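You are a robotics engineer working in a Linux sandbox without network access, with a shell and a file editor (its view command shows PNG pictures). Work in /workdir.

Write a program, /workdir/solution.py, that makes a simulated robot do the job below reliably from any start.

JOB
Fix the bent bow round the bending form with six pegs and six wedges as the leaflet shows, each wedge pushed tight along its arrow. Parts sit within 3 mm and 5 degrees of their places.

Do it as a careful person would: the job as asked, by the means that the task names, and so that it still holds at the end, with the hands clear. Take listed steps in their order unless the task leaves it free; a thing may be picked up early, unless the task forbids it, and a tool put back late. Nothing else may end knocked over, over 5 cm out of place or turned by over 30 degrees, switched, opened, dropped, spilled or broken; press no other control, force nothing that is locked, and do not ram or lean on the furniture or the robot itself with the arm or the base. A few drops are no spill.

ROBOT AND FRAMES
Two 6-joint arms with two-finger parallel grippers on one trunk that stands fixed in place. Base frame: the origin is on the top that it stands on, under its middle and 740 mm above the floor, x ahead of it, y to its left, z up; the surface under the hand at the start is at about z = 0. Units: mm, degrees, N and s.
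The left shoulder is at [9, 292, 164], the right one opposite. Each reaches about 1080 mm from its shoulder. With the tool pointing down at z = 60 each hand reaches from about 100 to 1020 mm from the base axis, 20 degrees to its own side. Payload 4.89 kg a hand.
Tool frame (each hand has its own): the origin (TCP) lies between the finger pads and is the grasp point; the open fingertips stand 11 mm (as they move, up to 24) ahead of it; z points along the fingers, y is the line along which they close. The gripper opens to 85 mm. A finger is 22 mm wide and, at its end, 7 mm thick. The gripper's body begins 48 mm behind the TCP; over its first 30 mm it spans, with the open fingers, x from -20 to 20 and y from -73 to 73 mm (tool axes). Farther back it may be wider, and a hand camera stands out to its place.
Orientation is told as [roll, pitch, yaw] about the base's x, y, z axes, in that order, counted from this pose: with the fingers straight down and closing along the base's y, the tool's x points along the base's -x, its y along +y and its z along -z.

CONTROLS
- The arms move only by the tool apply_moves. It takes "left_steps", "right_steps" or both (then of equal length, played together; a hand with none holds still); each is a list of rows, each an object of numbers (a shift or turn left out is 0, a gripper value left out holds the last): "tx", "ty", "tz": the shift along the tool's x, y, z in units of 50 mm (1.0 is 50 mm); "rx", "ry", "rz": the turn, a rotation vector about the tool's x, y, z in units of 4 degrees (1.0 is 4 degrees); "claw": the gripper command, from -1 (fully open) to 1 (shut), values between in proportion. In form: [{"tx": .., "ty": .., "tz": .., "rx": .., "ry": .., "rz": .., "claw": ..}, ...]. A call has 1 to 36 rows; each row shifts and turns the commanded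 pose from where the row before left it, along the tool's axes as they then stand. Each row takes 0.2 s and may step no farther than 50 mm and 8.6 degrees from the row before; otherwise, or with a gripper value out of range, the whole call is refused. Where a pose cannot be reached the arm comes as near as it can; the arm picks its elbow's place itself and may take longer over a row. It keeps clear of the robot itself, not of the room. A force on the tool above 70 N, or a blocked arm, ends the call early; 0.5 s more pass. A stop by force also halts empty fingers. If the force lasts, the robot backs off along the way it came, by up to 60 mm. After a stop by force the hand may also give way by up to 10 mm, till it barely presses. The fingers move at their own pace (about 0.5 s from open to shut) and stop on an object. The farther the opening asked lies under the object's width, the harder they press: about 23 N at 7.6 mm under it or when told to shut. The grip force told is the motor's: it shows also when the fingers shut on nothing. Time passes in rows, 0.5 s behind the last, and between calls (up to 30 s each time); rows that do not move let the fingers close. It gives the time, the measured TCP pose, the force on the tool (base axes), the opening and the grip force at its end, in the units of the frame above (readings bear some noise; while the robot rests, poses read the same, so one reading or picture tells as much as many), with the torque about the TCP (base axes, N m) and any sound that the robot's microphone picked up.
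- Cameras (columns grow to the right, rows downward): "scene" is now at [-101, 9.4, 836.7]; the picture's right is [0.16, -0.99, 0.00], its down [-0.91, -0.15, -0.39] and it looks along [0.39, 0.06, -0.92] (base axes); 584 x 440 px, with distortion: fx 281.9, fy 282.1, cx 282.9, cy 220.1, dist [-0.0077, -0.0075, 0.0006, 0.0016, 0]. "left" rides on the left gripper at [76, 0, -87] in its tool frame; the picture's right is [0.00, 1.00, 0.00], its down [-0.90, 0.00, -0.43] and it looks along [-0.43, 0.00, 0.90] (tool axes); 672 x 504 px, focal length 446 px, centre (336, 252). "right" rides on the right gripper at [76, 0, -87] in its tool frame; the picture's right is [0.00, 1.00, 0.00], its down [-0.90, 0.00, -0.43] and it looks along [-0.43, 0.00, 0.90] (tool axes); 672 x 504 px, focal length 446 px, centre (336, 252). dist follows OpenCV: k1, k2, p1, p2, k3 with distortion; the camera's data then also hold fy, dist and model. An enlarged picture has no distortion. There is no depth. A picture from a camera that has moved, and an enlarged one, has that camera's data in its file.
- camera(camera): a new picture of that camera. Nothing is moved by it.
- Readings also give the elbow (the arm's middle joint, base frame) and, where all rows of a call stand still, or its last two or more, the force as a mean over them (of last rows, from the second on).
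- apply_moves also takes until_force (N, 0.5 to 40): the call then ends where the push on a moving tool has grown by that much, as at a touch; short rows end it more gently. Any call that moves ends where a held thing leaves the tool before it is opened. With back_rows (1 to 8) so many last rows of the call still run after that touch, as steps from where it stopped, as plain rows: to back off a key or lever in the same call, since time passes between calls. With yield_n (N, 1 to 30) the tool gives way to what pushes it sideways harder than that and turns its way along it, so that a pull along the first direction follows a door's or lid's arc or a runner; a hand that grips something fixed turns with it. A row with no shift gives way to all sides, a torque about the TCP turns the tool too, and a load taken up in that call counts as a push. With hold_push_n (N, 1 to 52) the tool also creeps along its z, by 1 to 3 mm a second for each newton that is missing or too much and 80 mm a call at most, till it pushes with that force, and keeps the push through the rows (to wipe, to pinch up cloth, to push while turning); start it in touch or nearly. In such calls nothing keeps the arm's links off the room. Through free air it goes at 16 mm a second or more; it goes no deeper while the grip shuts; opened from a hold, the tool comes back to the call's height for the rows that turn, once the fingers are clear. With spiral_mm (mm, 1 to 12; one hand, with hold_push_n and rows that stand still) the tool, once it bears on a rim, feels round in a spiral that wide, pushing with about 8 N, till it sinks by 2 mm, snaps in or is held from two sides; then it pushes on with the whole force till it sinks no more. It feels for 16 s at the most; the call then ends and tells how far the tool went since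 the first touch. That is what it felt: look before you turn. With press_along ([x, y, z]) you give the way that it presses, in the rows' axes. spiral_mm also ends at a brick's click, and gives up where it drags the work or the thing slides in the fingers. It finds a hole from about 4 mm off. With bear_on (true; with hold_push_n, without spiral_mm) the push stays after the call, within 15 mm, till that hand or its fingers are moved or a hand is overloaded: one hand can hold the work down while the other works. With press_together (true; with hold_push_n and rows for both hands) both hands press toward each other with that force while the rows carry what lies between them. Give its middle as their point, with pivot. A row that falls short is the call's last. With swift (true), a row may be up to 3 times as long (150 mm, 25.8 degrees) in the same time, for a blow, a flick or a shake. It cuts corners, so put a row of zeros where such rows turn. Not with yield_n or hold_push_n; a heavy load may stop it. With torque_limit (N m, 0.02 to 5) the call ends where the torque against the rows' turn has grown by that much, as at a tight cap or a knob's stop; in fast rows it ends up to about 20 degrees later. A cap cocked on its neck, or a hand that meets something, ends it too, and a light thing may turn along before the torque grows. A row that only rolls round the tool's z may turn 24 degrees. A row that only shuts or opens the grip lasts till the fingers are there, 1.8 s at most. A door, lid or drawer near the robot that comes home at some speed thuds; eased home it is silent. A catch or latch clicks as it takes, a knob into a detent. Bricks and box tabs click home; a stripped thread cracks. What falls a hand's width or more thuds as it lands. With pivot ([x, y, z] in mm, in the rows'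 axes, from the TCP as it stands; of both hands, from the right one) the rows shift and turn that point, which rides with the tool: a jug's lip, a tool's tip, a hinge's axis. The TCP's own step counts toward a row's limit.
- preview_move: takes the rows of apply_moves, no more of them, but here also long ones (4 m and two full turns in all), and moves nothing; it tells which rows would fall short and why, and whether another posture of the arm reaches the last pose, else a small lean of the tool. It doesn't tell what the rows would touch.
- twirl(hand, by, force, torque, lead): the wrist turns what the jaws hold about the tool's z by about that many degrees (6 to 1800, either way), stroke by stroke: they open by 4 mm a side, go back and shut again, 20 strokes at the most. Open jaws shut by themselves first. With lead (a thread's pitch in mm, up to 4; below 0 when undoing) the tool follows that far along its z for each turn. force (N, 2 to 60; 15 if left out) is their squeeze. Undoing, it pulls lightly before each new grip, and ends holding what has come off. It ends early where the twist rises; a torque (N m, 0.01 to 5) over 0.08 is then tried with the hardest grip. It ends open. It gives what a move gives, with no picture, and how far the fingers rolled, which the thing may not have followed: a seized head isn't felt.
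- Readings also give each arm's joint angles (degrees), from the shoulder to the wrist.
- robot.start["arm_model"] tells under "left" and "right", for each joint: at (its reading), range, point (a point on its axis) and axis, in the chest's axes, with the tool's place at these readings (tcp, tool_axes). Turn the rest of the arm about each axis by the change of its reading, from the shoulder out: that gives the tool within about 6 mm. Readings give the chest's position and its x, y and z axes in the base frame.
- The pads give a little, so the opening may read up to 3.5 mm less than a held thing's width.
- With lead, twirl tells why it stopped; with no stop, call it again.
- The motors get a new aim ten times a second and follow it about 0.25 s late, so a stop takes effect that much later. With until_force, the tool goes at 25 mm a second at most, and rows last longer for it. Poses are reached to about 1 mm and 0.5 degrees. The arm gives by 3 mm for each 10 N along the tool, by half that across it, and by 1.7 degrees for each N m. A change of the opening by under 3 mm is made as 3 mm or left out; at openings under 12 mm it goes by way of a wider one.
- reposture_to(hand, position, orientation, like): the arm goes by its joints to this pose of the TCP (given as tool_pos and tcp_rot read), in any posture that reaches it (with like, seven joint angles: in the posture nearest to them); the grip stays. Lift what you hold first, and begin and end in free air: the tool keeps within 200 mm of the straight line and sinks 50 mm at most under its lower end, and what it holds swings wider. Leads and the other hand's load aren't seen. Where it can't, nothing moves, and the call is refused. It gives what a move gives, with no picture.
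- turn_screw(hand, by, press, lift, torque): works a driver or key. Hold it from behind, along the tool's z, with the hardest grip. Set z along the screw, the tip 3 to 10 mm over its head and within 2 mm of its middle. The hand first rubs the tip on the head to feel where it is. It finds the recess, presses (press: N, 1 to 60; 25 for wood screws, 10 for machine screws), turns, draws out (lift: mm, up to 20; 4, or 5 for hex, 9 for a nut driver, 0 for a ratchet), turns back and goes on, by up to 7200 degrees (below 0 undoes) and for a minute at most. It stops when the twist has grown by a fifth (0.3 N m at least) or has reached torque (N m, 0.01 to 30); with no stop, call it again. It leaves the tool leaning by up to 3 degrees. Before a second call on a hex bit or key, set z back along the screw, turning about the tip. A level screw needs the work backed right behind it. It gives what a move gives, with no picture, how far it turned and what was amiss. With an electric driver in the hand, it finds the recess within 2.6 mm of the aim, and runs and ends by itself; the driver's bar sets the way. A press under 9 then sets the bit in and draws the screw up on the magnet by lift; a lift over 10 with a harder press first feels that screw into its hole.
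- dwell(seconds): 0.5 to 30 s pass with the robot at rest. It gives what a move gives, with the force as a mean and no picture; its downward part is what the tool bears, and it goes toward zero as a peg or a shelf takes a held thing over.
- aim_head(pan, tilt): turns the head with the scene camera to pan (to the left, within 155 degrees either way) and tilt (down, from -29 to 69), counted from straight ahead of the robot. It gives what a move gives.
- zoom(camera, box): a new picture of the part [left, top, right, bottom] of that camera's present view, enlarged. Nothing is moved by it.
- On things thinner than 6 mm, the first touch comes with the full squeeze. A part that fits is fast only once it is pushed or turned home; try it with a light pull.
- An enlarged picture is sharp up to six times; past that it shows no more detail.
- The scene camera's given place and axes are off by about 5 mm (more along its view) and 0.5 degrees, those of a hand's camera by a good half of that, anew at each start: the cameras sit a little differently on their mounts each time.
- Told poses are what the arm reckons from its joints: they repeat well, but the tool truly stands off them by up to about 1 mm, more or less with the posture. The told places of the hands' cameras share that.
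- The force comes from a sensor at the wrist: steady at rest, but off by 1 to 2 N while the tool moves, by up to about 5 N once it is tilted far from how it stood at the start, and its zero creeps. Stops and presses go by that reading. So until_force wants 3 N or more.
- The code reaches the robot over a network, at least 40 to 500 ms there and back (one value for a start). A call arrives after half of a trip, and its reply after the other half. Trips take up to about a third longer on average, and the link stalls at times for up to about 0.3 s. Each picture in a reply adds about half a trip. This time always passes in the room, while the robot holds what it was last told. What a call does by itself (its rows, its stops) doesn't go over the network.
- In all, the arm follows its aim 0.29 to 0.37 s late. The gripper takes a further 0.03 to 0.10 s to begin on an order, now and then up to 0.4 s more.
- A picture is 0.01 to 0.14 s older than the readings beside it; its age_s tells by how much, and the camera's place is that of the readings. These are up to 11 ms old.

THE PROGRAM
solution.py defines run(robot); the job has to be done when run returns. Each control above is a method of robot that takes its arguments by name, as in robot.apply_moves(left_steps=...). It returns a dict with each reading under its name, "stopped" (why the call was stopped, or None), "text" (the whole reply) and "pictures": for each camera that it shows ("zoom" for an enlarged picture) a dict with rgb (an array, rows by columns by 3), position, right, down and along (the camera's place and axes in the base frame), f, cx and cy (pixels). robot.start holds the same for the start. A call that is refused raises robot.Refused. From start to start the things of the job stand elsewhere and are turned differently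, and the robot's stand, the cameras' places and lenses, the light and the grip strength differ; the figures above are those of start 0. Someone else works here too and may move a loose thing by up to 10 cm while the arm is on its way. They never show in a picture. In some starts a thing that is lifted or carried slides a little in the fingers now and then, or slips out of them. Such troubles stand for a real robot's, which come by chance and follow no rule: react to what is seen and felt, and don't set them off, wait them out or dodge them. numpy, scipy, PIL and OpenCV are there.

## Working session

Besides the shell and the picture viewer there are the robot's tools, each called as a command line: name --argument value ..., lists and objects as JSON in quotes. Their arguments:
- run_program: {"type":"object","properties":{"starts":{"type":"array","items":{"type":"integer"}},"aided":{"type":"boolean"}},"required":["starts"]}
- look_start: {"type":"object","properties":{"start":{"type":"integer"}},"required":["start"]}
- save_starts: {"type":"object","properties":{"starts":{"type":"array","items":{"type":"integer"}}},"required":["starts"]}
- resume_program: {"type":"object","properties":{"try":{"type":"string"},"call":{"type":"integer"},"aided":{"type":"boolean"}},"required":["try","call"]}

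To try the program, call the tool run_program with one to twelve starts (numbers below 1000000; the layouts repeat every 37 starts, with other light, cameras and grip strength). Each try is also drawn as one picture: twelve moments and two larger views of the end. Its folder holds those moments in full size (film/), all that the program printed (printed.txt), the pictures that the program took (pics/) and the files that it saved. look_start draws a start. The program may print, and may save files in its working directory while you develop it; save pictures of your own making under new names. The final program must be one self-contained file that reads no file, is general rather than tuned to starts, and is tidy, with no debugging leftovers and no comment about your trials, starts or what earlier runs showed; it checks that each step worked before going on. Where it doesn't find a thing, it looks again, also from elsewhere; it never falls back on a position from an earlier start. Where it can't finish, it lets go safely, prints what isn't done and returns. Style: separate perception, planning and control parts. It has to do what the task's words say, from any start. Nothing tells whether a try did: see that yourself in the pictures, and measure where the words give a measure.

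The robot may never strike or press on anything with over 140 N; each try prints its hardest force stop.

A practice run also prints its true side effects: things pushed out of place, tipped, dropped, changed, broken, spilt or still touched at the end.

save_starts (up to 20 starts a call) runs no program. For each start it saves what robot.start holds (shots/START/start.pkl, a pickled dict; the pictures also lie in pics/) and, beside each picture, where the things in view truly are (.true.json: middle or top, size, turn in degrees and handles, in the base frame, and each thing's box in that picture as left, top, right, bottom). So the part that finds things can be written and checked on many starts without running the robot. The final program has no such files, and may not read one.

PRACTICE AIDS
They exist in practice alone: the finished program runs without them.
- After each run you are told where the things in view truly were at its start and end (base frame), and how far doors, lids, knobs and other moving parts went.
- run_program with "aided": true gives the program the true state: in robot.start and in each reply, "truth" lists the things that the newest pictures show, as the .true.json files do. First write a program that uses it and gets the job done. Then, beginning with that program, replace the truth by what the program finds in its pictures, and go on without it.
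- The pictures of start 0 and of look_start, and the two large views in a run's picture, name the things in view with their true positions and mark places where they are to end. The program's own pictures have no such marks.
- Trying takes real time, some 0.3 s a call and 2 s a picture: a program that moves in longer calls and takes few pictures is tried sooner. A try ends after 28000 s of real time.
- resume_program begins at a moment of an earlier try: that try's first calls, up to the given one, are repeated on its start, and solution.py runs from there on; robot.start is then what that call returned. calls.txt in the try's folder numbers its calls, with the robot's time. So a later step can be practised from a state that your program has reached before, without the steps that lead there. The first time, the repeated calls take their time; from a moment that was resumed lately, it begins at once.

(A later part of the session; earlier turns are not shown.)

```bash
cd /workdir; wc -l src/*.py; grep "PUSH\|INSPECT\|#####" runs/017_start14/log.txt | cut -c1-220
```

```text
   36 src/00_head.py
  360 src/10_geometry.py
  183 src/20_perception.py
  117 src/22_board.py
  135 src/24_bench.py
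   36 src/26_close.py
  301 src/30_planning.py
  123 src/40_control.py
  406 src/50_job.py
 1697 total
##### done: find the parts | call 63 real 79
##### lay the bow: the bow slipped out of the fingers | call 73 real 88
##### done: lay the bow | call 101 real 123
##### done: set the left crown peg | call 121 real 151
##### done: set the left leg peg | call 139 real 171
##### done: set the left shoulder peg | call 158 real 192
##### done: set the right crown peg | call 175 real 208
##### done: set the right leg peg | call 192 real 223
##### done: set the right shoulder peg | call 209 real 239
PUSH left crown 400.1 [24.12 -2.13  5.78] F 0.0 tool 25.07
PUSH left crown 402.1 [26.08 -2.08  4.21] F 0.2 tool 27.29
PUSH left crown 403.9 [26.44 -2.04  4.14] F -0.5 tool 27.37
PUSH left crown 405.8 [27.27 -1.35  2.78] F 0.4 tool 28.41
PUSH left crown 407.6 [28.18 -0.68  1.48] F 2.5 tool 28.96
PUSH left crown 409.5 [28.92  0.53 -0.64] F 3.1 tool 29.71
PUSH off 411.3 [29.3   1.04 -1.5 ]
INSPECT left crown 415.5 [29.55  1.06 -1.61] 0.94
##### done: drive the left crown wedge | call 243 real 272
##### drive the left leg wedge: the wedge was missed | call 249 real 276
PUSH left leg 464.2 [23.79 -0.23  2.29] F 0.0 tool 25.94
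PUSH left leg 466.3 [25.98 -0.28  1.02] F -0.9 tool 27.93
PUSH left leg 468.2 [26.95 -0.3   0.52] F -0.4 tool 29.03
PUSH left leg 470.0 [27.33 -0.11 -0.01] F 0.5 tool 29.83
PUSH left leg 471.9 [28.31 -0.25  0.33] F 2.1 tool 30.33
PUSH left leg 473.8 [28.61 -0.28  0.34] F 2.7 tool 30.93
PUSH left leg 475.6 [28.85 -0.22  0.23] F 3.1 tool 31.33
PUSH left leg 477.5 [29.47 -0.49  0.66] F 5.2 tool 31.93
PUSH off 479.3 [29.84 -0.32  0.52]
INSPECT left crown 485.4 [28.47  0.87 -1.25] 0.93
INSPECT left leg 489.5 [29.84 -0.35  0.72] 0.89
##### done: drive the left leg wedge | call 292 real 324
PUSH left shoulder 521.3 [23.24 -1.91  5.9 ] F 0.0 tool 24.94
PUSH left shoulder 523.2 [25.88 -2.09  4.33] F -0.1 tool 27.52
PUSH left shoulder 525.0 [26.98 -2.03  4.07] F -0.2 tool 28.47
PUSH left shoulder 526.9 [27.98 -1.05  2.08] F 1.8 tool 29.34
PUSH left shoulder 528.6 [28.75 -0.21  0.54] F 2.2 tool 30.16
PUSH left shoulder 530.4 [29.35  0.99 -1.44] F 2.4 tool 30.41
PUSH left shoulder 532.2 [29.61  1.03 -1.55] F 3.3 tool 30.88
PUSH left shoulder 534.0 [29.74  1.   -1.38] F 3.1 tool 31.48
PUSH left shoulder 535.8 [30.23  0.88 -1.25] F 5.3 tool 31.93
PUSH left shoulder 537.5 [30.78  1.02 -1.45] F 5.4 tool 32.12
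PUSH left shoulder 539.4 [31.21  1.19 -1.68] F 5.6 tool 32.40
PUSH left shoulder 541.2 [31.48  1.08 -1.49] F 8.5 tool 33.10
PUSH off 543.0 [31.56  1.42 -1.87]
INSPECT left crown 548.7 [28.37  0.86 -1.29] 0.93
INSPECT left leg 552.8 [28.39 -0.47  1.05] 0.91
INSPECT left shoulder 555.6 [31.92  1.27 -1.7 ] 0.94
##### done: drive the left shoulder wedge | call 345 real 379
PUSH right crown 588.4 [23.25 -1.8   6.12] F 0.0 tool 25.08
PUSH right crown 590.4 [25.31 -1.87  4.92] F 0.2 tool 27.01
PUSH right crown 592.2 [26.52 -1.14  3.07] F 0.3 tool 28.21
PUSH right crown 594.0 [27.29 -0.93  2.37] F 0.2 tool 29.25
PUSH right crown 595.8 [27.67 -0.02  0.66] F 0.6 tool 29.52
PUSH right crown 597.6 [28.18  0.99 -1.17] F 2.8 tool 30.46
PUSH right crown 599.4 [29.06  1.06 -1.32] F 2.9 tool 31.08
PUSH right crown 601.2 [29.45  1.14 -1.45] F 3.3 tool 31.54
PUSH off 603.0 [29.65  1.74 -2.48]
INSPECT left crown 610.2 [28.24  0.63 -0.83] 0.92
INSPECT left leg 614.2 [27.55 -0.2   0.97] 0.89
INSPECT left shoulder 617.0 [29.67  1.55 -2.23] 0.94
INSPECT right crown 621.3 [30.07  1.67 -2.47] 0.92
##### done: drive the right crown wedge | call 392 real 430
PUSH right leg 651.4 [23.8  -0.08  1.92] F 0.0 tool 25.51
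PUSH right leg 653.4 [26.04 -0.45  1.17] F -0.1 tool 27.71
PUSH right leg 655.2 [25.96 -0.3   0.72] F 0.2 tool 28.02
PUSH right leg 657.1 [26.13  0.04 -0.52] F 0.4 tool 29.02
PUSH right leg 658.9 [27.3   0.1  -0.89] F 1.3 tool 29.52
PUSH right leg 660.8 [27.92 -0.33  1.04] F 2.7 tool 29.92
PUSH right leg 662.6 [28.6  -0.68  0.96] F 3.5 tool 30.92
PUSH off 664.5 [28.8  -0.77  1.47]
INSPECT left crown 670.6 [28.16  0.67 -0.99] 0.94
INSPECT left leg 674.5 [26.9   0.09  0.66] 0.89
INSPECT left shoulder 677.4 [28.66  1.49 -2.03] 0.95
INSPECT right crown 681.7 [29.06  1.68 -2.52] 0.92
INSPECT right leg 685.7 [29.15 -0.64  1.36] 0.88
##### done: drive the right leg wedge | call 440 real 477
##### drive the right shoulder wedge: the wedge was missed | call 454 real 492
##### drive the right shoulder wedge: no wedge can be reached | call 455 real 493
PUSH right shoulder 790.3 [22.76 -1.36  5.11] F 0.0 tool 24.38
PUSH right shoulder 792.5 [25.88 -1.86  4.31] F -0.1 tool 27.48
PUSH right shoulder 794.4 [26.65 -1.01  2.43] F 0.2 tool 28.24
PUSH right shoulder 796.3 [27.22 -0.07  0.7 ] F 1.1 tool 29.00
PUSH right shoulder 798.1 [28.18  1.04 -1.22] F 2.9 tool 29.70
PUSH off 800.0 [28.48  1.6  -2.17]
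INSPECT left crown 806.4 [28.04  0.58 -0.8 ] 0.94
INSPECT left leg 810.5 [26.98  0.28  0.24] 0.89
INSPECT left shoulder 813.4 [28.21  1.37 -1.92] 0.93
INSPECT right crown 817.5 [28.72  1.5  -2.33] 0.92
INSPECT right leg 821.4 [28.29 -0.61  1.54] 0.86
INSPECT right shoulder 824.2 [28.58  1.58 -2.16] 0.92
##### done: drive the right shoulder wedge | call 537 real 566
INSPECT left crown 889.8 [28.16  0.71 -1.05] 0.95
INSPECT left leg 893.9 [27.03  0.07  0.66] 0.88
INSPECT left shoulder 896.8 [28.31  1.4  -1.94] 0.91
INSPECT right crown 901.1 [28.73  1.6  -2.35] 0.91
INSPECT right leg 905.2 [28.47 -0.61  1.44] 0.86
INSPECT right shoulder 908.0 [28.71  1.64 -2.23] 0.93
INSPECT left crown 973.7 [28.14  0.61 -0.99] 0.94
INSPECT left leg 977.6 [26.84 -0.28  1.08] 0.87
INSPECT left shoulder 980.4 [28.13  1.4  -1.96] 0.93
INSPECT right crown 984.7 [28.73  1.52 -2.25] 0.91
INSPECT right leg 988.8 [28.28 -0.62  1.48] 0.85
INSPECT right shoulder 991.7 [28.59  1.54 -2.02] 0.91
INSPECT left crown 1057.3 [28.22  0.58 -0.73] 0.94
INSPECT left leg 1061.4 [26.89  0.39  0.11] 0.89
INSPECT left shoulder 1064.3 [28.33  1.46 -2.06] 0.92
INSPECT right crown 1068.6 [28.79  1.49 -2.25] 0.91
INSPECT right leg 1072.7 [28.39 -0.6   1.4 ] 0.85
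INSPECT right shoulder 1075.5 [28.7   1.5  -1.97] 0.9
```

```bash
cd /workdir; cat src/00_head.py src/10_geometry.py src/20_perception.py src/22_board.py
```

```text
"""Wedge a bent bow round a bending form.

The leaflet's steps are: lay the bow round the form, set the six pegs, drive
the three wedges on the left and then the three on the right.

The file has five parts: geometry, perception, planning, control and the job.
Lengths are in mm, angles in degrees, forces in N; a pose is a 4 x 4 matrix.
"""

import contextlib
import itertools
from collections import namedtuple

import cv2
import numpy as np
from scipy import ndimage
from scipy.optimize import least_squares
from scipy.spatial.transform import Rotation


class Trouble(Exception):
    """A step did not work out; it may be tried again."""


class NoWay(Trouble):
    """A pose cannot be reached from here."""


class Slipped(Trouble):
    """A part has left the fingers near `place`."""

    def __init__(self, shape, place):
        super().__init__(f"the {shape.name} slipped out of the fingers")
        self.shape, self.place = shape, place


# =============================================================================
# Geometry: poses, the shapes of the parts and the ways to hold them
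# =============================================================================

def shift(x=0.0, y=0.0, z=0.0):
    pose = np.eye(4)
    pose[:3, 3] = x, y, z
    return pose


def turn(x=0.0, y=0.0, z=0.0):
    """The pose for a rotation vector."""
    pose = np.eye(4)
    pose[:3, :3] = Rotation.from_rotvec([x, y, z], degrees=True).as_matrix()
    return pose


def step_pose(six):
    return shift(*six[:3]) @ turn(*six[3:])


def level(x, y, z, yaw):
    return shift(x, y, z) @ turn(z=yaw)


def inverse(pose):
    return np.linalg.inv(pose)


def carry(pose, points):
    return np.asarray(points, float) @ pose[:3, :3].T + pose[:3, 3]


def place_of(pose):
    return pose[:3, 3]


def yaw_of(pose):
    return np.degrees(np.arctan2(pose[1, 0], pose[0, 0]))


def tilt_of(pose):
    """The angle between a pose's z axis and the vertical, up or down."""
    return np.degrees(np.arccos(min(1.0, abs(pose[2, 2]))))


def rotation_of(pose):
    return Rotation.from_matrix(pose[:3, :3]).as_rotvec(degrees=True)


def apart(a, b):
    """The distance between two poses as seen from above."""
    return np.linalg.norm(a[:2, 3] - b[:2, 3])


def difference(a, b):
    """The distance and the angle between two poses."""
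    between = inverse(a) @ b
    return np.linalg.norm(place_of(between)), np.linalg.norm(rotation_of(between))


def wrap(angle):
    return (angle + 180.0) % 360.0 - 180.0


def unit(vectors):
    return vectors / np.maximum(np.linalg.norm(vectors, axis=-1, keepdims=True), 1e-9)


def circle(angles):
    angles = np.radians(angles)
    return np.stack([np.cos(angles), np.sin(angles), np.zeros_like(angles)], -1)


def lattice(xs, ys, zs):
    return np.stack(np.meshgrid(xs, ys, zs, indexing="ij"), -1).reshape(-1, 3).astype(float)


def oblong(low, high):
    return np.array([(low[0], low[1]), (high[0], low[1]), (high[0], high[1]), (low[0], high[1])])


def outward_normals(outline):
    sides = unit(np.roll(outline, -1, 0) - outline)
    return np.c_[sides[:, 1], -sides[:, 0], np.zeros(len(sides))]


class Solid:
    """A convex prism, as the planes of its faces. The arms keep `margin` off it."""

    def __init__(self, pose, outline, bottom, top, margin=0.0):
        outline = np.asarray(outline, float)[:, :2]
        outward = outward_normals(outline)
        self.normals = np.vstack([outward, (0, 0, 1), (0, 0, -1)]) @ pose[:3, :3].T
        self.offsets = (np.r_[(outward[:, :2] * outline).sum(1), top, -bottom]
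                        + self.normals @ place_of(pose))
        self.top = max(carry(pose, np.c_[outline, np.full(len(outline), z)])[:, 2].max()
                       for z in (bottom, top))
        self.margin = margin

    def distance(self, points):
        return (points @ self.normals.T - self.offsets).max(-1)

    def blocks(self, eye, points, grown):
        """Which points it hides from the eye, when grown by so much."""
        slopes = (points - eye) @ self.normals.T + 1e-9
        meets = (self.offsets + grown - self.normals @ eye) / slopes
        enters = np.where(slopes < 0, meets, 0.0).max(-1)
        return enters < np.where(slopes > 0, meets, 1.0).min(-1).clip(max=1.0)


class Rod:
    """A link of the robot: a capsule, or one for each pose of a track."""

    top, margin = np.inf, 0.0

    def __init__(self, start, end, radius):
        self.start, self.end, self.radius = np.asarray(start), np.asarray(end), radius

    def distance(self, points):
        axis = (self.end - self.start)[..., None, :]
        offsets = points - self.start[..., None, :]
        share = ((offsets * axis).sum(-1) / (axis * axis).sum(-1)).clip(0, 1)
        return np.linalg.norm(offsets - share[..., None] * axis, axis=-1) - self.radius


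class Shape:
    """An upright prism with chamfered rims, as points along its edges.

    Each point has the direction of its edge and the normals of the two faces
    that meet there. The origin lies at half height.
    """

    def __init__(self, name, outline, height, chamfer, spacing, pieces=None):
        outline = np.array(outline, float)[:, :2]
        self.name, self.height, self.pieces = name, height, pieces or [outline]
        outward = outward_normals(outline)
        before = np.roll(outward, 1, 0)
        mitre = (outward + before) / (1 + (outward * before).sum(1, keepdims=True))
        up = np.tile([0.0, 0.0, 1.0], (len(outline), 1))
        corners = np.c_[outline, np.zeros(len(outline))]
        wall = up * (height / 2 - chamfer)
        edges = [(corners - wall, corners + wall, before, outward)]
        for sense in (1, -1):
            bevel = unit(outward + sense * up)
            rim = corners - chamfer * mitre + sense * up * height / 2
            for ring, face in ((rim, sense * up), (corners + sense * wall, outward)):
                edges.append((ring, np.roll(ring, -1, 0), face, bevel))
        samples = []
        for start, end, one, other in zip(*(np.vstack(part) for part in zip(*edges))):
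            count = max(1, round(np.linalg.norm(end - start) / spacing))
            for share in (np.arange(count) + 0.5) / count:
                samples.append((start + share * (end - start), unit(end - start), one, other))
        self.points, self.tangents, self.faces, self.other_faces = map(np.array, zip(*samples))
        self.sharp = (self.faces * self.other_faces).sum(1) < 0.8
        self.sparse = self.points[np.unique(np.round(self.points / 9), axis=0,
                                            return_index=True)[1]]

    def edges(self, pose, eye, creases=False):
        """Points on the outline as seen from eye, and the way out across it."""
        points = carry(pose, self.points)
        axes = pose[:3, :3].T
        sight = unit(points - eye)
        one, other = self.faces @ axes, self.other_faces @ axes
        sees_one, sees_other = (one * sight).sum(1) < 0, (other * sight).sum(1) < 0
        chosen = (sees_one & sees_other & self.sharp) if creases else (sees_one != sees_other)
        points, facing = points[chosen], (one + other)[chosen]
        across = np.cross(self.tangents[chosen] @ axes, sight[chosen])
        plain = np.linalg.norm(across, axis=1) > 0.25
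        across = unit(across) * np.sign((across * facing).sum(1, keepdims=True))
        return points[plain], across[plain]

    def solids(self, pose, margin=0.0):
        return [Solid(pose, piece, -self.height / 2, self.height / 2, margin)
                for piece in self.pieces]


# ---- the parts
# The bow and the board have their origin at the centre of the arc and x toward
# the crown; the wedge has x toward its thin end.

BOW_INNER, BOW_OUTER, BOW_LEG = 100.2, 114.2, 95.0
BOW_MIDDLE = (BOW_INNER + BOW_OUTER) / 2
WEDGE_LENGTH, WEDGE_THICK, WEDGE_THIN = 60.0, 18.0, 4.0
WEDGE_TAPER = np.degrees(np.arctan((WEDGE_THICK - WEDGE_THIN) / 2 / WEDGE_LENGTH))
PEG_RADIUS = 8.0


def u_line(radius, leg, step=10):
    """A half circle with a straight leg at each end."""
    arc = circle(np.arange(-90, 91, step))[:, :2] * radius
    return np.vstack([(-leg, -radius), arc, (-leg, radius)])


def bow_shape():
    outline = np.vstack([u_line(BOW_OUTER, BOW_LEG), u_line(BOW_INNER, BOW_LEG)[::-1]])
    outer, inner = u_line(BOW_OUTER, BOW_LEG, 15), u_line(BOW_INNER, BOW_LEG, 15)
    pieces = list(np.stack([outer[:-1], outer[1:], inner[1:], inner[:-1]], 1))
    return Shape("bow", outline, 20.0, 0.6, 7.0, pieces)


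BOW = bow_shape()
WEDGE = Shape("wedge", [(-30, -9), (30, -2), (30, 2), (-30, 9)], 22.0, 0.5, 2.5)
PEG = Shape("peg", circle(np.arange(0, 360, 15)) * PEG_RADIUS, 68.0, 1.5, 3.0,
            [circle(np.arange(0, 360, 30)) * PEG_RADIUS * 1.03])
BLOCK = Shape("peg block", oblong((-72.5, -47.5), (72.5, 47.5)), 26.0, 1.5, 6.0)
LEAFLET = Shape("leaflet", oblong((-148.5, -210), (148.5, 210)), 3.0, 0.5, 12.0)
ARROW_HEAD = Shape("arrow", [(0, -5), (11.8, 0), (0, 5)], 0.1, 0.01, 0.8)

BLOCK_SLOTS = lattice((-50, 0, 50), (-25, 25), [6.0])  # where the pegs' feet stand

# ---- the board

BOARD_TOP, FORM_TOP, HOLE_DEPTH = 30.0, 54.0, 25.0
BOARD_OUTLINE, FORM_OUTLINE = oblong((-123, -170), (161, 170)), u_line(100.0, 90.0, 15)
HOLE_RADIUS, SCREW_RADIUS, HOLE_OFFSET = 7.9, 4.4, 18.7
SCREWS = np.vstack([lattice((-110.2, 148.2), (-157.8, 157.8), [BOARD_TOP + 0.6]),
                    lattice([-50], (-50, 50), [FORM_TOP + 0.6]), [(50, 0, FORM_TOP + 0.6)]])
BOW_SEAT = shift(z=BOARD_TOP + BOW.height / 2)
DRAWN_ADVANCE = 26.1  # how far past its peg the leaflet draws a wedge's tip

WedgeState = namedtuple("WedgeState", "advance gap swing")


class Station:
    """One hole of the board with its arrow.

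    The frame lies on the board at the bow's outer face with x along the arrow;
    the hole is on the side that `side` (1 left, -1 right) gives for -y.
    """

    def __init__(self, name, side, angle, down_leg=0.0):
        self.name, self.side, self.on_leg = name, side, down_leg > 0
        self.frame = (turn(z=side * angle) @ shift(BOW_OUTER, side * down_leg, BOARD_TOP)
                      @ turn(z=side * 90))
        self.hole = carry(self.frame, (0, -side * HOLE_OFFSET, 0))
        self.peg = shift(*self.hole) @ shift(z=PEG.height / 2 - HOLE_DEPTH)
        self.drawn = WedgeState(DRAWN_ADVANCE, 0.0, 0.0 if self.on_leg else -1.4)
        along, out = (13.4, 37.6) if self.on_leg else (12.9, 38.1)
        self.arrow = self.frame @ level(along, -side * out, 0.1, side * self.drawn.swing)

    def wedge_at(self, advance, gap, swing):
        """A wedge's pose, its tip `advance` past the peg and `gap` off the bow,
        its thick end swung out by `swing`."""
        return (self.frame @ shift(advance, -self.side * gap, WEDGE.height / 2)
                @ turn(z=self.side * (swing + WEDGE_TAPER))
                @ shift(-WEDGE_LENGTH / 2, -self.side * WEDGE_THIN / 2))

    def state_of(self, wedge):
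        local = inverse(self.frame) @ wedge
        x, y, _ = carry(local, (WEDGE_LENGTH / 2, self.side * WEDGE_THIN / 2, 0))
        return WedgeState(x, -self.side * y, self.side * yaw_of(local) - WEDGE_TAPER)


# On each side the crown comes first, to seat the bow, and the leg before the
# shoulder, whose wedge would lie in its way.
STATIONS = [Station(f"{word} {name}", side, *where)
            for word, side in (("left", 1), ("right", -1))
            for name, where in (("crown", (21.4,)), ("leg", (90.0, 58.4)), ("shoulder", (71.4,)))]
HOLES = np.array([station.hole for station in STATIONS]) - (0, 0, 1.0)

# ---- the hand, in its tool frame

FINGERS_DOWN = turn(y=180)
FINGERTIP, FINGER_HALF_WIDTH, PAD_DEPTH, FULL_OPENING = 24.0, 11.0, 8.0, 85.0
PAD = shift(z=FINGERTIP - PAD_DEPTH)  # the part of the pads that holds
CAMERA_BOXES = [((20, -28, -122), (100, 28, -80)), ((-57, -28, -125), (-20, 28, -80))]


def hand_down(x, y, z, yaw):
    return level(x, y, z, yaw) @ FINGERS_DOWN


def gripper_boxes(opening):
    """The gripper as boxes (low corner, high corner)."""
    tip, half = np.interp(opening, (20, 40, 60, 85), (FINGERTIP, 22.5, 19, 11)), opening / 2
    widest = np.interp(opening, (0, 60), (65, 73))
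    one_side = [((-11, half, tip - 6), (11, half + 7, tip)),
                ((-11, half, tip - 24), (11, half + 14, tip - 6)),
                ((-11, half, tip - 40), (11, half + 20, tip - 24)),
                ((-16, half, tip - 65), (16, min(half + 42, widest), tip - 40)),
                ((-20, 0, -85), (20, widest, max(-48, tip - 65)))]
    return one_side + [((a[0], -b[1], a[2]), (b[0], -a[1], b[2])) for a, b in one_side]


# ---- how parts rest, and how they can be held

Grip = namedtuple("Grip", "pose opening width")
Posture = namedtuple("Posture", "shape rest alike grips")
Posture.__doc__ = """A way to rest: the pose over the spot, the turns that leave it looking
the same, and grips to take it by, in the spot's frame."""


def grips(x, y, low, heading, leans, width, room=7.0):
    """Grips at (x, y) that close across `heading`, their lowest corner at `low`.

    The wrist leans toward the heading. Each comes with the camera on either side.
    """
    found = []
    for lean, flip in itertools.product(leans, (180, 0)):
        cos, sin, _ = circle(abs(lean))
        pad = level(x, y, low + PAD_DEPTH * cos + FINGER_HALF_WIDTH * sin, heading)
        found.append(Grip(pad @ turn(y=lean) @ turn(z=flip) @ FINGERS_DOWN @ inverse(PAD),
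                          width + 2 * room, width))
    return found


def bow_grips(angle, leans=(0,), down_leg=0.0):
    x, y, _ = circle(angle) * BOW_MIDDLE
    return grips(x - down_leg, y, 3.0, angle + 90, leans, BOW_OUTER - BOW_INNER, 9.0)


def wedge_grips(x, face, leans=(0,), low=4.0):
    """Grips with one pad flat on a face; the other bears on its rear edge."""
    rear = max(x - FINGER_HALF_WIDTH, -WEDGE_LENGTH / 2)
    slope = np.tan(np.radians(WEDGE_TAPER))
    return grips(x, -face * (x - rear) * slope, low, -face * WEDGE_TAPER, leans,
                 (WEDGE_THICK + WEDGE_THIN) / 2 - 2 * rear * slope)


def joined(lists):
    return list(itertools.chain.from_iterable(lists))


LEANS = (0, 20, -20, 40, -40)
BOW_FLAT = Posture(BOW, shift(z=10), (0,), joined(
    [bow_grips(angle, LEANS[:3]) for angle in (0, 30, -30, 60, -60, 85, -85)]
    + [bow_grips(angle, LEANS[:3], 25) for angle in (90, -90)]))
PEG_UPRIGHT = Posture(PEG, shift(z=34), range(0, 180, 30), grips(0, 0, 50, 0, LEANS, 16))
PEG_LYING = Posture(PEG, shift(z=8) @ turn(y=90), (0, 180),
                    joined(grips(x, 0, 2, 0, (45, 55), 16, 10) for x in (16, 24, 2)))
WEDGE_UPRIGHT = Posture(WEDGE, shift(z=11), (0,), joined(
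    wedge_grips(x, face, LEANS, low) for x in (-12, -26, 4) for face, low in ((1, 4), (-1, 10))))
WEDGE_ON_SIDE = Posture(WEDGE, shift(z=5.46) @ turn(y=WEDGE_TAPER) @ turn(x=90), (0,),
                        joined(grips(x, 0, 2, 0, (50, 40), 22) for x in (-6, 4)))
WEDGE_ON_END = Posture(WEDGE, shift(z=30) @ turn(y=-90), (0, 180),
                       grips(-5, 0, 12, 0, (-45,), 15, 9))
BLOCK_FLAT = Posture(BLOCK, shift(z=13), (0, 180), [])
< truncated lines 375-377 >
...hers
# is turned into the one before it by a regrasp.
POSTURES = {BOW: [BOW_FLAT], PEG: [PEG_UPRIGHT, PEG_LYING], BLOCK: [BLOCK_FLAT],
            WEDGE: [WEDGE_UPRIGHT, WEDGE_ON_END, WEDGE_ON_SIDE], LEAFLET: [LEAFLET_LEANING]}


class Part:
    """A thing at rest. `spot` is the level frame on the surface under it."""

    def __init__(self, posture, spot):
        self.posture, self.spot, self.shape = posture, spot, posture.shape
        self.pose = spot @ posture.rest
        self.regrasps = [each is posture for each in POSTURES[self.shape]].index(True)
        self.solids = self.shape.solids(self.pose, margin=1.5)


def resting(posture, pose):
    return Part(posture, pose @ inverse(posture.rest))


# =============================================================================
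# Perception: pictures in, poses out
# =============================================================================

Fit = namedtuple("Fit", "pose support weakest seen")
Fit.__doc__ = """A pose; the share of its outline that edges bear out, in all and on its
weakest side; and the share of the outline that is in view."""


class View:
    """A picture with its camera's pose. Colours are counted from the table's."""

    def __init__(self, picture, mount, tool=None, opening=FULL_OPENING):
        self.told = np.eye(4)
        self.told[:3] = np.column_stack(
            [picture[key] for key in ("right", "down", "along", "position")])
        self.pose = self.told @ mount
        self.focal, self.centre = picture["f"], np.array([picture["cx"], picture["cy"]])
        self.gripper = [] if tool is None else [
            Solid(tool, oblong(low, high), low[2], high[2]) for low, high in gripper_boxes(opening)]
        rgb = np.asarray(picture["rgb"], np.float32)
        self.size = np.array(rgb.shape[1::-1])
        self.tone = np.sqrt(rgb + 4)
        logs = np.log(cv2.GaussianBlur(rgb, (0, 0), 0.8) + 6)
        self.colour = np.dstack([logs[..., 0] - logs[..., 1], logs[..., 1] - logs[..., 2],
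                                 logs[..., 1]])
        self.balance(np.zeros(3))

    @property
    def eye(self):
        return place_of(self.pose)

    def balance(self, table_colour):
        self.red, self.yellow, self.light = (
            self.colour[..., i] - np.float32(table_colour[i]) for i in range(3))
        self.warm = self.red + self.yellow
        self.likenesses = {}
        return self

    def pixels(self, points, pose=None):
        local = carry(inverse(self.pose if pose is None else pose), points)
        return self.centre + self.focal * local[..., :2] / np.maximum(local[..., 2:], 1.0)

    def pixel_size(self, point):
        return np.linalg.norm(point - self.eye) / self.focal

    def sample(self, image, points):
        """The image's values at a grid (rows x columns x 3) of points."""
        pixels = self.pixels(points).astype(np.float32)
        return cv2.remap(image, pixels[..., 0], pixels[..., 1], cv2.INTER_LINEAR,
                         borderMode=cv2.BORDER_REPLICATE)

    def shows(self, points, others=()):
        """Which points lie in the picture, behind neither the gripper nor `others`."""
        pixels = self.pixels(points)
        shown = ((pixels > 3) & (pixels < self.size - 4)).all(-1)
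        nearer = points + 5 * unit(self.eye - points)  # a finger may touch them
        for solids, ends, grown in ((self.gripper, nearer, 1.0), (others, points, -0.7)):
            for solid in solids:
                shown[shown] = ~solid.blocks(self.eye, ends[shown], grown)
        return shown

    def shows_bare_table(self, grid):
        return ((np.abs(self.sample(self.warm, grid)) < 0.15)
                & (np.abs(self.sample(self.light, grid)) < 0.6) & self.shows(grid))

    def likeness(self, shape):
        """How much each pixel looks like the material of a shape, from 0 to 1."""
        if shape not in self.likenesses:
            if shape is WEDGE:
                image = ramp(self.red, 0.44, 0.56) * ramp(self.yellow - self.red, 0.18, 0.05)
            elif shape is PEG:
                image = ramp(self.red, 0.2, 0.35) * ramp(self.light, 0.35, 0.0)
            elif shape is LEAFLET:
                image = ramp(self.light, 0.45, 0.8) * ramp(self.warm, 0.62, 0.48)
            else:
                image = (ramp(self.warm, 0.35, 0.6) * ramp(self.red, 0.44, 0.36)
                         * ramp(self.light, -0.1, 0.4))
            self.likenesses[shape] = image
        return self.likenesses[shape]


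def ramp(values, low, high):
    return np.clip((values - low) / (high - low), 0, 1).astype(np.float32)


def grid_of(xs, ys, z=0.0):
    return lattice(xs, ys, [z]).reshape(len(xs), len(ys), 3)


def table_colour(views):
    """The colour of the blue table top: the median of the bluest dull pixels."""
    spots = grid_of(np.arange(0, 700, 12), np.arange(-600, 600, 12))
    colours = np.vstack([view.sample(view.colour, spots)[view.shows(spots)] for view in views])
    warmth = colours[:, 0] + colours[:, 1]
    dull = colours[:, 2] < np.log(130)
    bluest = np.percentile(warmth[dull], 8)
    return np.median(colours[dull & (warmth < bluest + 0.12)], axis=0)


# ---- fitting a shape to a picture

def sweep(view, posture, centre, reach, step, yaws):
    """The spot round `centre` at which a part best covers its own colour, and a score."""
    pixel = view.pixel_size(centre)
    grain = max(step / 2, pixel)
    image = cv2.GaussianBlur(view.likeness(posture.shape), (0, 0), 0.6 * grain / pixel)
    offsets = np.arange(-reach, reach + step / 2, step)
    shifts = lattice(offsets, offsets, [0])
    best = (None, -np.inf)
    for yaw in yaws:
        spot = level(*centre, yaw)
        points, across = posture.shape.edges(spot @ posture.rest, view.eye)
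        every = slice(None, None, max(1, len(points) // 50))
        points, across = points[every], across[every] * (1.5 + grain)
        scores = (view.sample(image, shifts[:, None] + points - across)
                  - view.sample(image, shifts[:, None] + points + across)).mean(1)
        if scores.max() > best[1]:
            best = (shift(*shifts[scores.argmax()]) @ spot, scores.max())
    return best


def edge_profiles(view, points, across, reach):
    """Offsets across an outline, with the strength and exact offset of edges there."""
    step = view.pixel_size(points.mean(0)) / 2
    offsets = np.arange(-np.ceil(reach / step) - 5, np.ceil(reach / step) + 6) * step
    tone = view.sample(view.tone, points[:, None] + across[:, None] * offsets[:, None])
    slope = np.linalg.norm(ndimage.gaussian_filter1d(tone, 1.8, axis=1, order=1), axis=2) * 2
    before, here, after = slope[:, :-2], slope[:, 1:-1], slope[:, 2:]
    peaks = (here >= before) & (here > after)
    nudge = peaks * (after - before) / np.maximum(4 * here - 2 * (before + after), 1e-6)
    return offsets[1:-1] + nudge * step, peaks * here ** 2 / (here ** 2 + 0.35 ** 2)


def fit_shape(view, shape, pose, slack, reach=3.0, pivot=None, others=()):
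    """Draw a shape's edges onto those in the picture.

    `slack` is how far the pose may be off, as shifts and turns in the frame
    `pivot` (level axes at the shape's origin if left out). `others` are solids
    that may stand in front of it.
    """
    pivot = shift(*place_of(pose)) if pivot is None else pivot
    slack = np.maximum(np.array(slack, float), 1e-4)
    start, change = inverse(pivot) @ pose, np.zeros(6)
    for width in (reach, reach / 2, reach / 4, 0.0):
        outline, creases = shape.edges(pose, view.eye), shape.edges(pose, view.eye, True)
        points, across = np.vstack([outline[0], creases[0]]), np.vstack([outline[1], creases[1]])
        trust = np.r_[np.ones(len(outline[0])), np.full(len(creases[0]), 0.2)]
        shown = view.shows(points, others)
        seen = shown[trust == 1].mean()
        if shown[trust == 1].sum() < 12:
            return Fit(pose, 0.0, 0.0, 0.0)
        points, across, trust = points[shown], across[shown], trust[shown]
        finest = max(0.4, 0.9 * view.pixel_size(points.mean(0)))
        width = max(width, finest)
        offsets, strength = edge_profiles(view, points, across, 2.5 * width)
        local, direction = carry(inverse(pivot), points), across @ pivot[:3, :3]
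        slopes = np.c_[direction, np.radians(np.cross(local, direction))]
        move = np.zeros(6)
        for blur in np.geomspace(width, max(width / 2, finest), 8):
            pull = strength * np.exp(-0.5 * ((offsets - (slopes @ move)[:, None]) / blur) ** 2)
            total = pull.sum(1) + 1e-9
            weight = trust * total / (total + 0.25) / (4 * blur ** 2)
            normal = slopes.T @ (slopes * weight[:, None]) + np.diag(slack ** -2)
            move = np.linalg.solve(normal, slopes.T @ (weight * (pull * offsets).sum(1) / total)
                                   - change / slack ** 2)
        change = change + move
        pose = pivot @ step_pose(change) @ start
    misses = (offsets - (slopes @ move)[:, None]) / (1.5 * finest)
    borne = (strength * np.exp(-0.5 * misses ** 2)).max(1)[trust == 1]
    facing = unit(view.pixels(points + across) - view.pixels(points))[trust == 1]
    sides = circle(np.arange(0, 360, 45))[:, :2] @ facing.T > 0.7
    weakest = min((borne[side].mean() for side in sides if side.sum() >= 4), default=0.0)
    return Fit(pose, borne.mean(), weakest, seen)


def colour_share(view, shape, pose, others=()):
    """How well the inside of a shape's outline shows its material."""
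    points, across = shape.edges(pose, view.eye)
    inside = (points - across * 2.5)[view.shows(points, others)]
    return float(view.sample(view.likeness(shape), inside[None]).mean()) if len(inside) else 0.0


# ---- the board, and the cameras' mounts

def find_board(view, centre, reach, yaws):
    """The board's pose from the pattern of its six dark holes, or None."""
    step, rim = 1.5, 160
    offsets = np.arange(-reach - rim, reach + rim, step)
    grid = grid_of(centre[0] + offsets, centre[1] + offsets, BOARD_TOP)
    light = view.sample(view.light, grid)
    dark = ndimage.gaussian_filter(light, 11 / step) - ndimage.gaussian_filter(light, 4 / step)
    dark = np.where(view.shows(grid), np.clip(dark, -0.2, 0.3), 0)
    edge = round(rim / step)
    span = len(offsets) - 2 * edge
    best, best_score = None, 0.75
    for yaw in yaws:
        corners = np.round(carry(turn(z=yaw), HOLES)[:, :2] / step).astype(int) + edge
        score = sum(dark[i:i + span, j:j + span] for i, j in corners)
        i, j = np.unravel_index(score.argmax(), score.shape)
        if score[i, j] > best_score:
            best, best_score = level(*grid[i + edge, j + edge, :2], 0, yaw), score[i, j]
    return best


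def find_disc(view, image, centre, radius, reach):
    """The middle of a level disc that is darker than its surround, or None."""
    step, rim = 0.5, radius + 4
    offsets = np.arange(-reach - rim, reach + rim + 0.1, step)
    grid = grid_of(offsets, offsets) + centre
    half = int(rim / step)
    distance = np.hypot(*np.mgrid[-half:half + 1, -half:half + 1]) * step
    pattern = (distance > radius).astype(np.float32)
    match = cv2.matchTemplate(view.sample(image, grid), pattern, cv2.TM_CCOEFF_NORMED)
    i, j = np.unravel_index(match.argmax(), match.shape)
    centre, spokes = grid[i + half, j + half], circle(np.arange(0, 360, 10))
    if match.max() < 0.6 or not view.shows(centre + spokes * (radius + 3)).all():
        return None
    radii = radius + np.arange(-2.5, 2.5, 0.1)
    terms = np.c_[spokes[:, :2], np.ones(len(spokes))]
    for _ in range(2):
        profiles = view.sample(image, centre + spokes[:, None] * radii[:, None])
        found = radii[ndimage.gaussian_filter1d(profiles, 3, axis=1, order=1).argmax(1)]
        ring = least_squares(lambda x: terms @ x - found, [0, 0, radius],
                             loss="soft_l1", f_scale=0.2)
        centre = centre + (*ring.x[:2], 0)
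    return centre if np.median(np.abs(ring.fun)) < 0.3 else None


def find_hole(view, centre, reach):
    return find_disc(view, view.tone.sum(2), centre, HOLE_RADIUS, reach)


def board_marks(view, board, reach):
    """The holes and screws that a view shows: their board points and pixels."""
    marks = [(point, find_hole(view, carry(board, point), reach)) for point in HOLES]
    marks += [(point, find_disc(view, view.warm, carry(board, point), SCREW_RADIUS, reach))
              for point in SCREWS]
    marks = [mark for mark in marks if mark[1] is not None]
    points, seen_at = np.reshape(marks, (-1, 2, 3)).transpose(1, 0, 2)
    return points, view.pixels(seen_at)


def calibrate(views, board, board_known=False):
    """A camera's true mount and the board's pose, from views of the board."""
    yaws = yaw_of(board) + np.arange(-3, 3.1, 1.0)
    guesses = [find_board(view, place_of(board), 35, yaws) for view in views]
    guesses = [board if guess is None else guess for guess in guesses]
    firmness = np.r_[[0.1] * 3, [1.0] * 3, [100.0 * board_known] * 3]
    unknown = np.zeros(9)

    def unpack(x):
        return step_pose(x[:6]), board @ level(x[6], x[7], 0, x[8])

    for reach in (7, 3):
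        marks = [board_marks(*pair, reach) for pair in zip(views, guesses)]
        if sum(len(points) >= 4 for points, _ in marks) <= len(views) / 2:
            raise Trouble("too few of the board's holes and screws were seen")

        def misses(x):
            mount, pose = unpack(x)
            errors = [(view.pixels(carry(pose, points), view.told @ mount) - pixels).ravel()
                      for view, (points, pixels) in zip(views, marks)]
            return np.concatenate(errors + [x * firmness])

        solution = least_squares(misses, unknown, loss="soft_l1", f_scale=0.7)
        unknown = solution.x
        mount, found = unpack(unknown)
        guesses = [found] * len(views)
        for view in views:
            view.pose = view.told @ mount
    if np.median(np.abs(solution.fun)) > 1.0:
        raise Trouble("the views of the board do not agree")
    return mount, found


def board_in_view(view, board):
    """The board's pose as this one view has it."""
    points, pixels = board_marks(view, board, 3)
    if len(points) < 4:
        return board

    def misses(x):
        return (view.pixels(carry(board @ level(x[0], x[1], 0, x[2]), points)) - pixels).ravel()

    x = least_squares(misses, np.zeros(3), loss="soft_l1", f_scale=0.5).x
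    return board @ level(x[0], x[1], 0, x[2])


def find_table(view, board):
    """The table top's low and high corner in the board's frame."""
    xs, ys = np.arange(-800, 900, 10), np.arange(-1100, 1100, 10)
    bare = view.shows_bare_table(carry(board, grid_of(xs, ys)))
    bare = ndimage.binary_opening(bare, np.ones((5, 5)))
    xs, ys = xs[bare.sum(1) >= 20], ys[bare.sum(0) >= 20]
    if not len(xs) or not len(ys):
        raise Trouble("the table top was not found")
    return np.array([xs[0], ys[0]]) - 10, np.array([xs[-1], ys[-1]]) + 10
```

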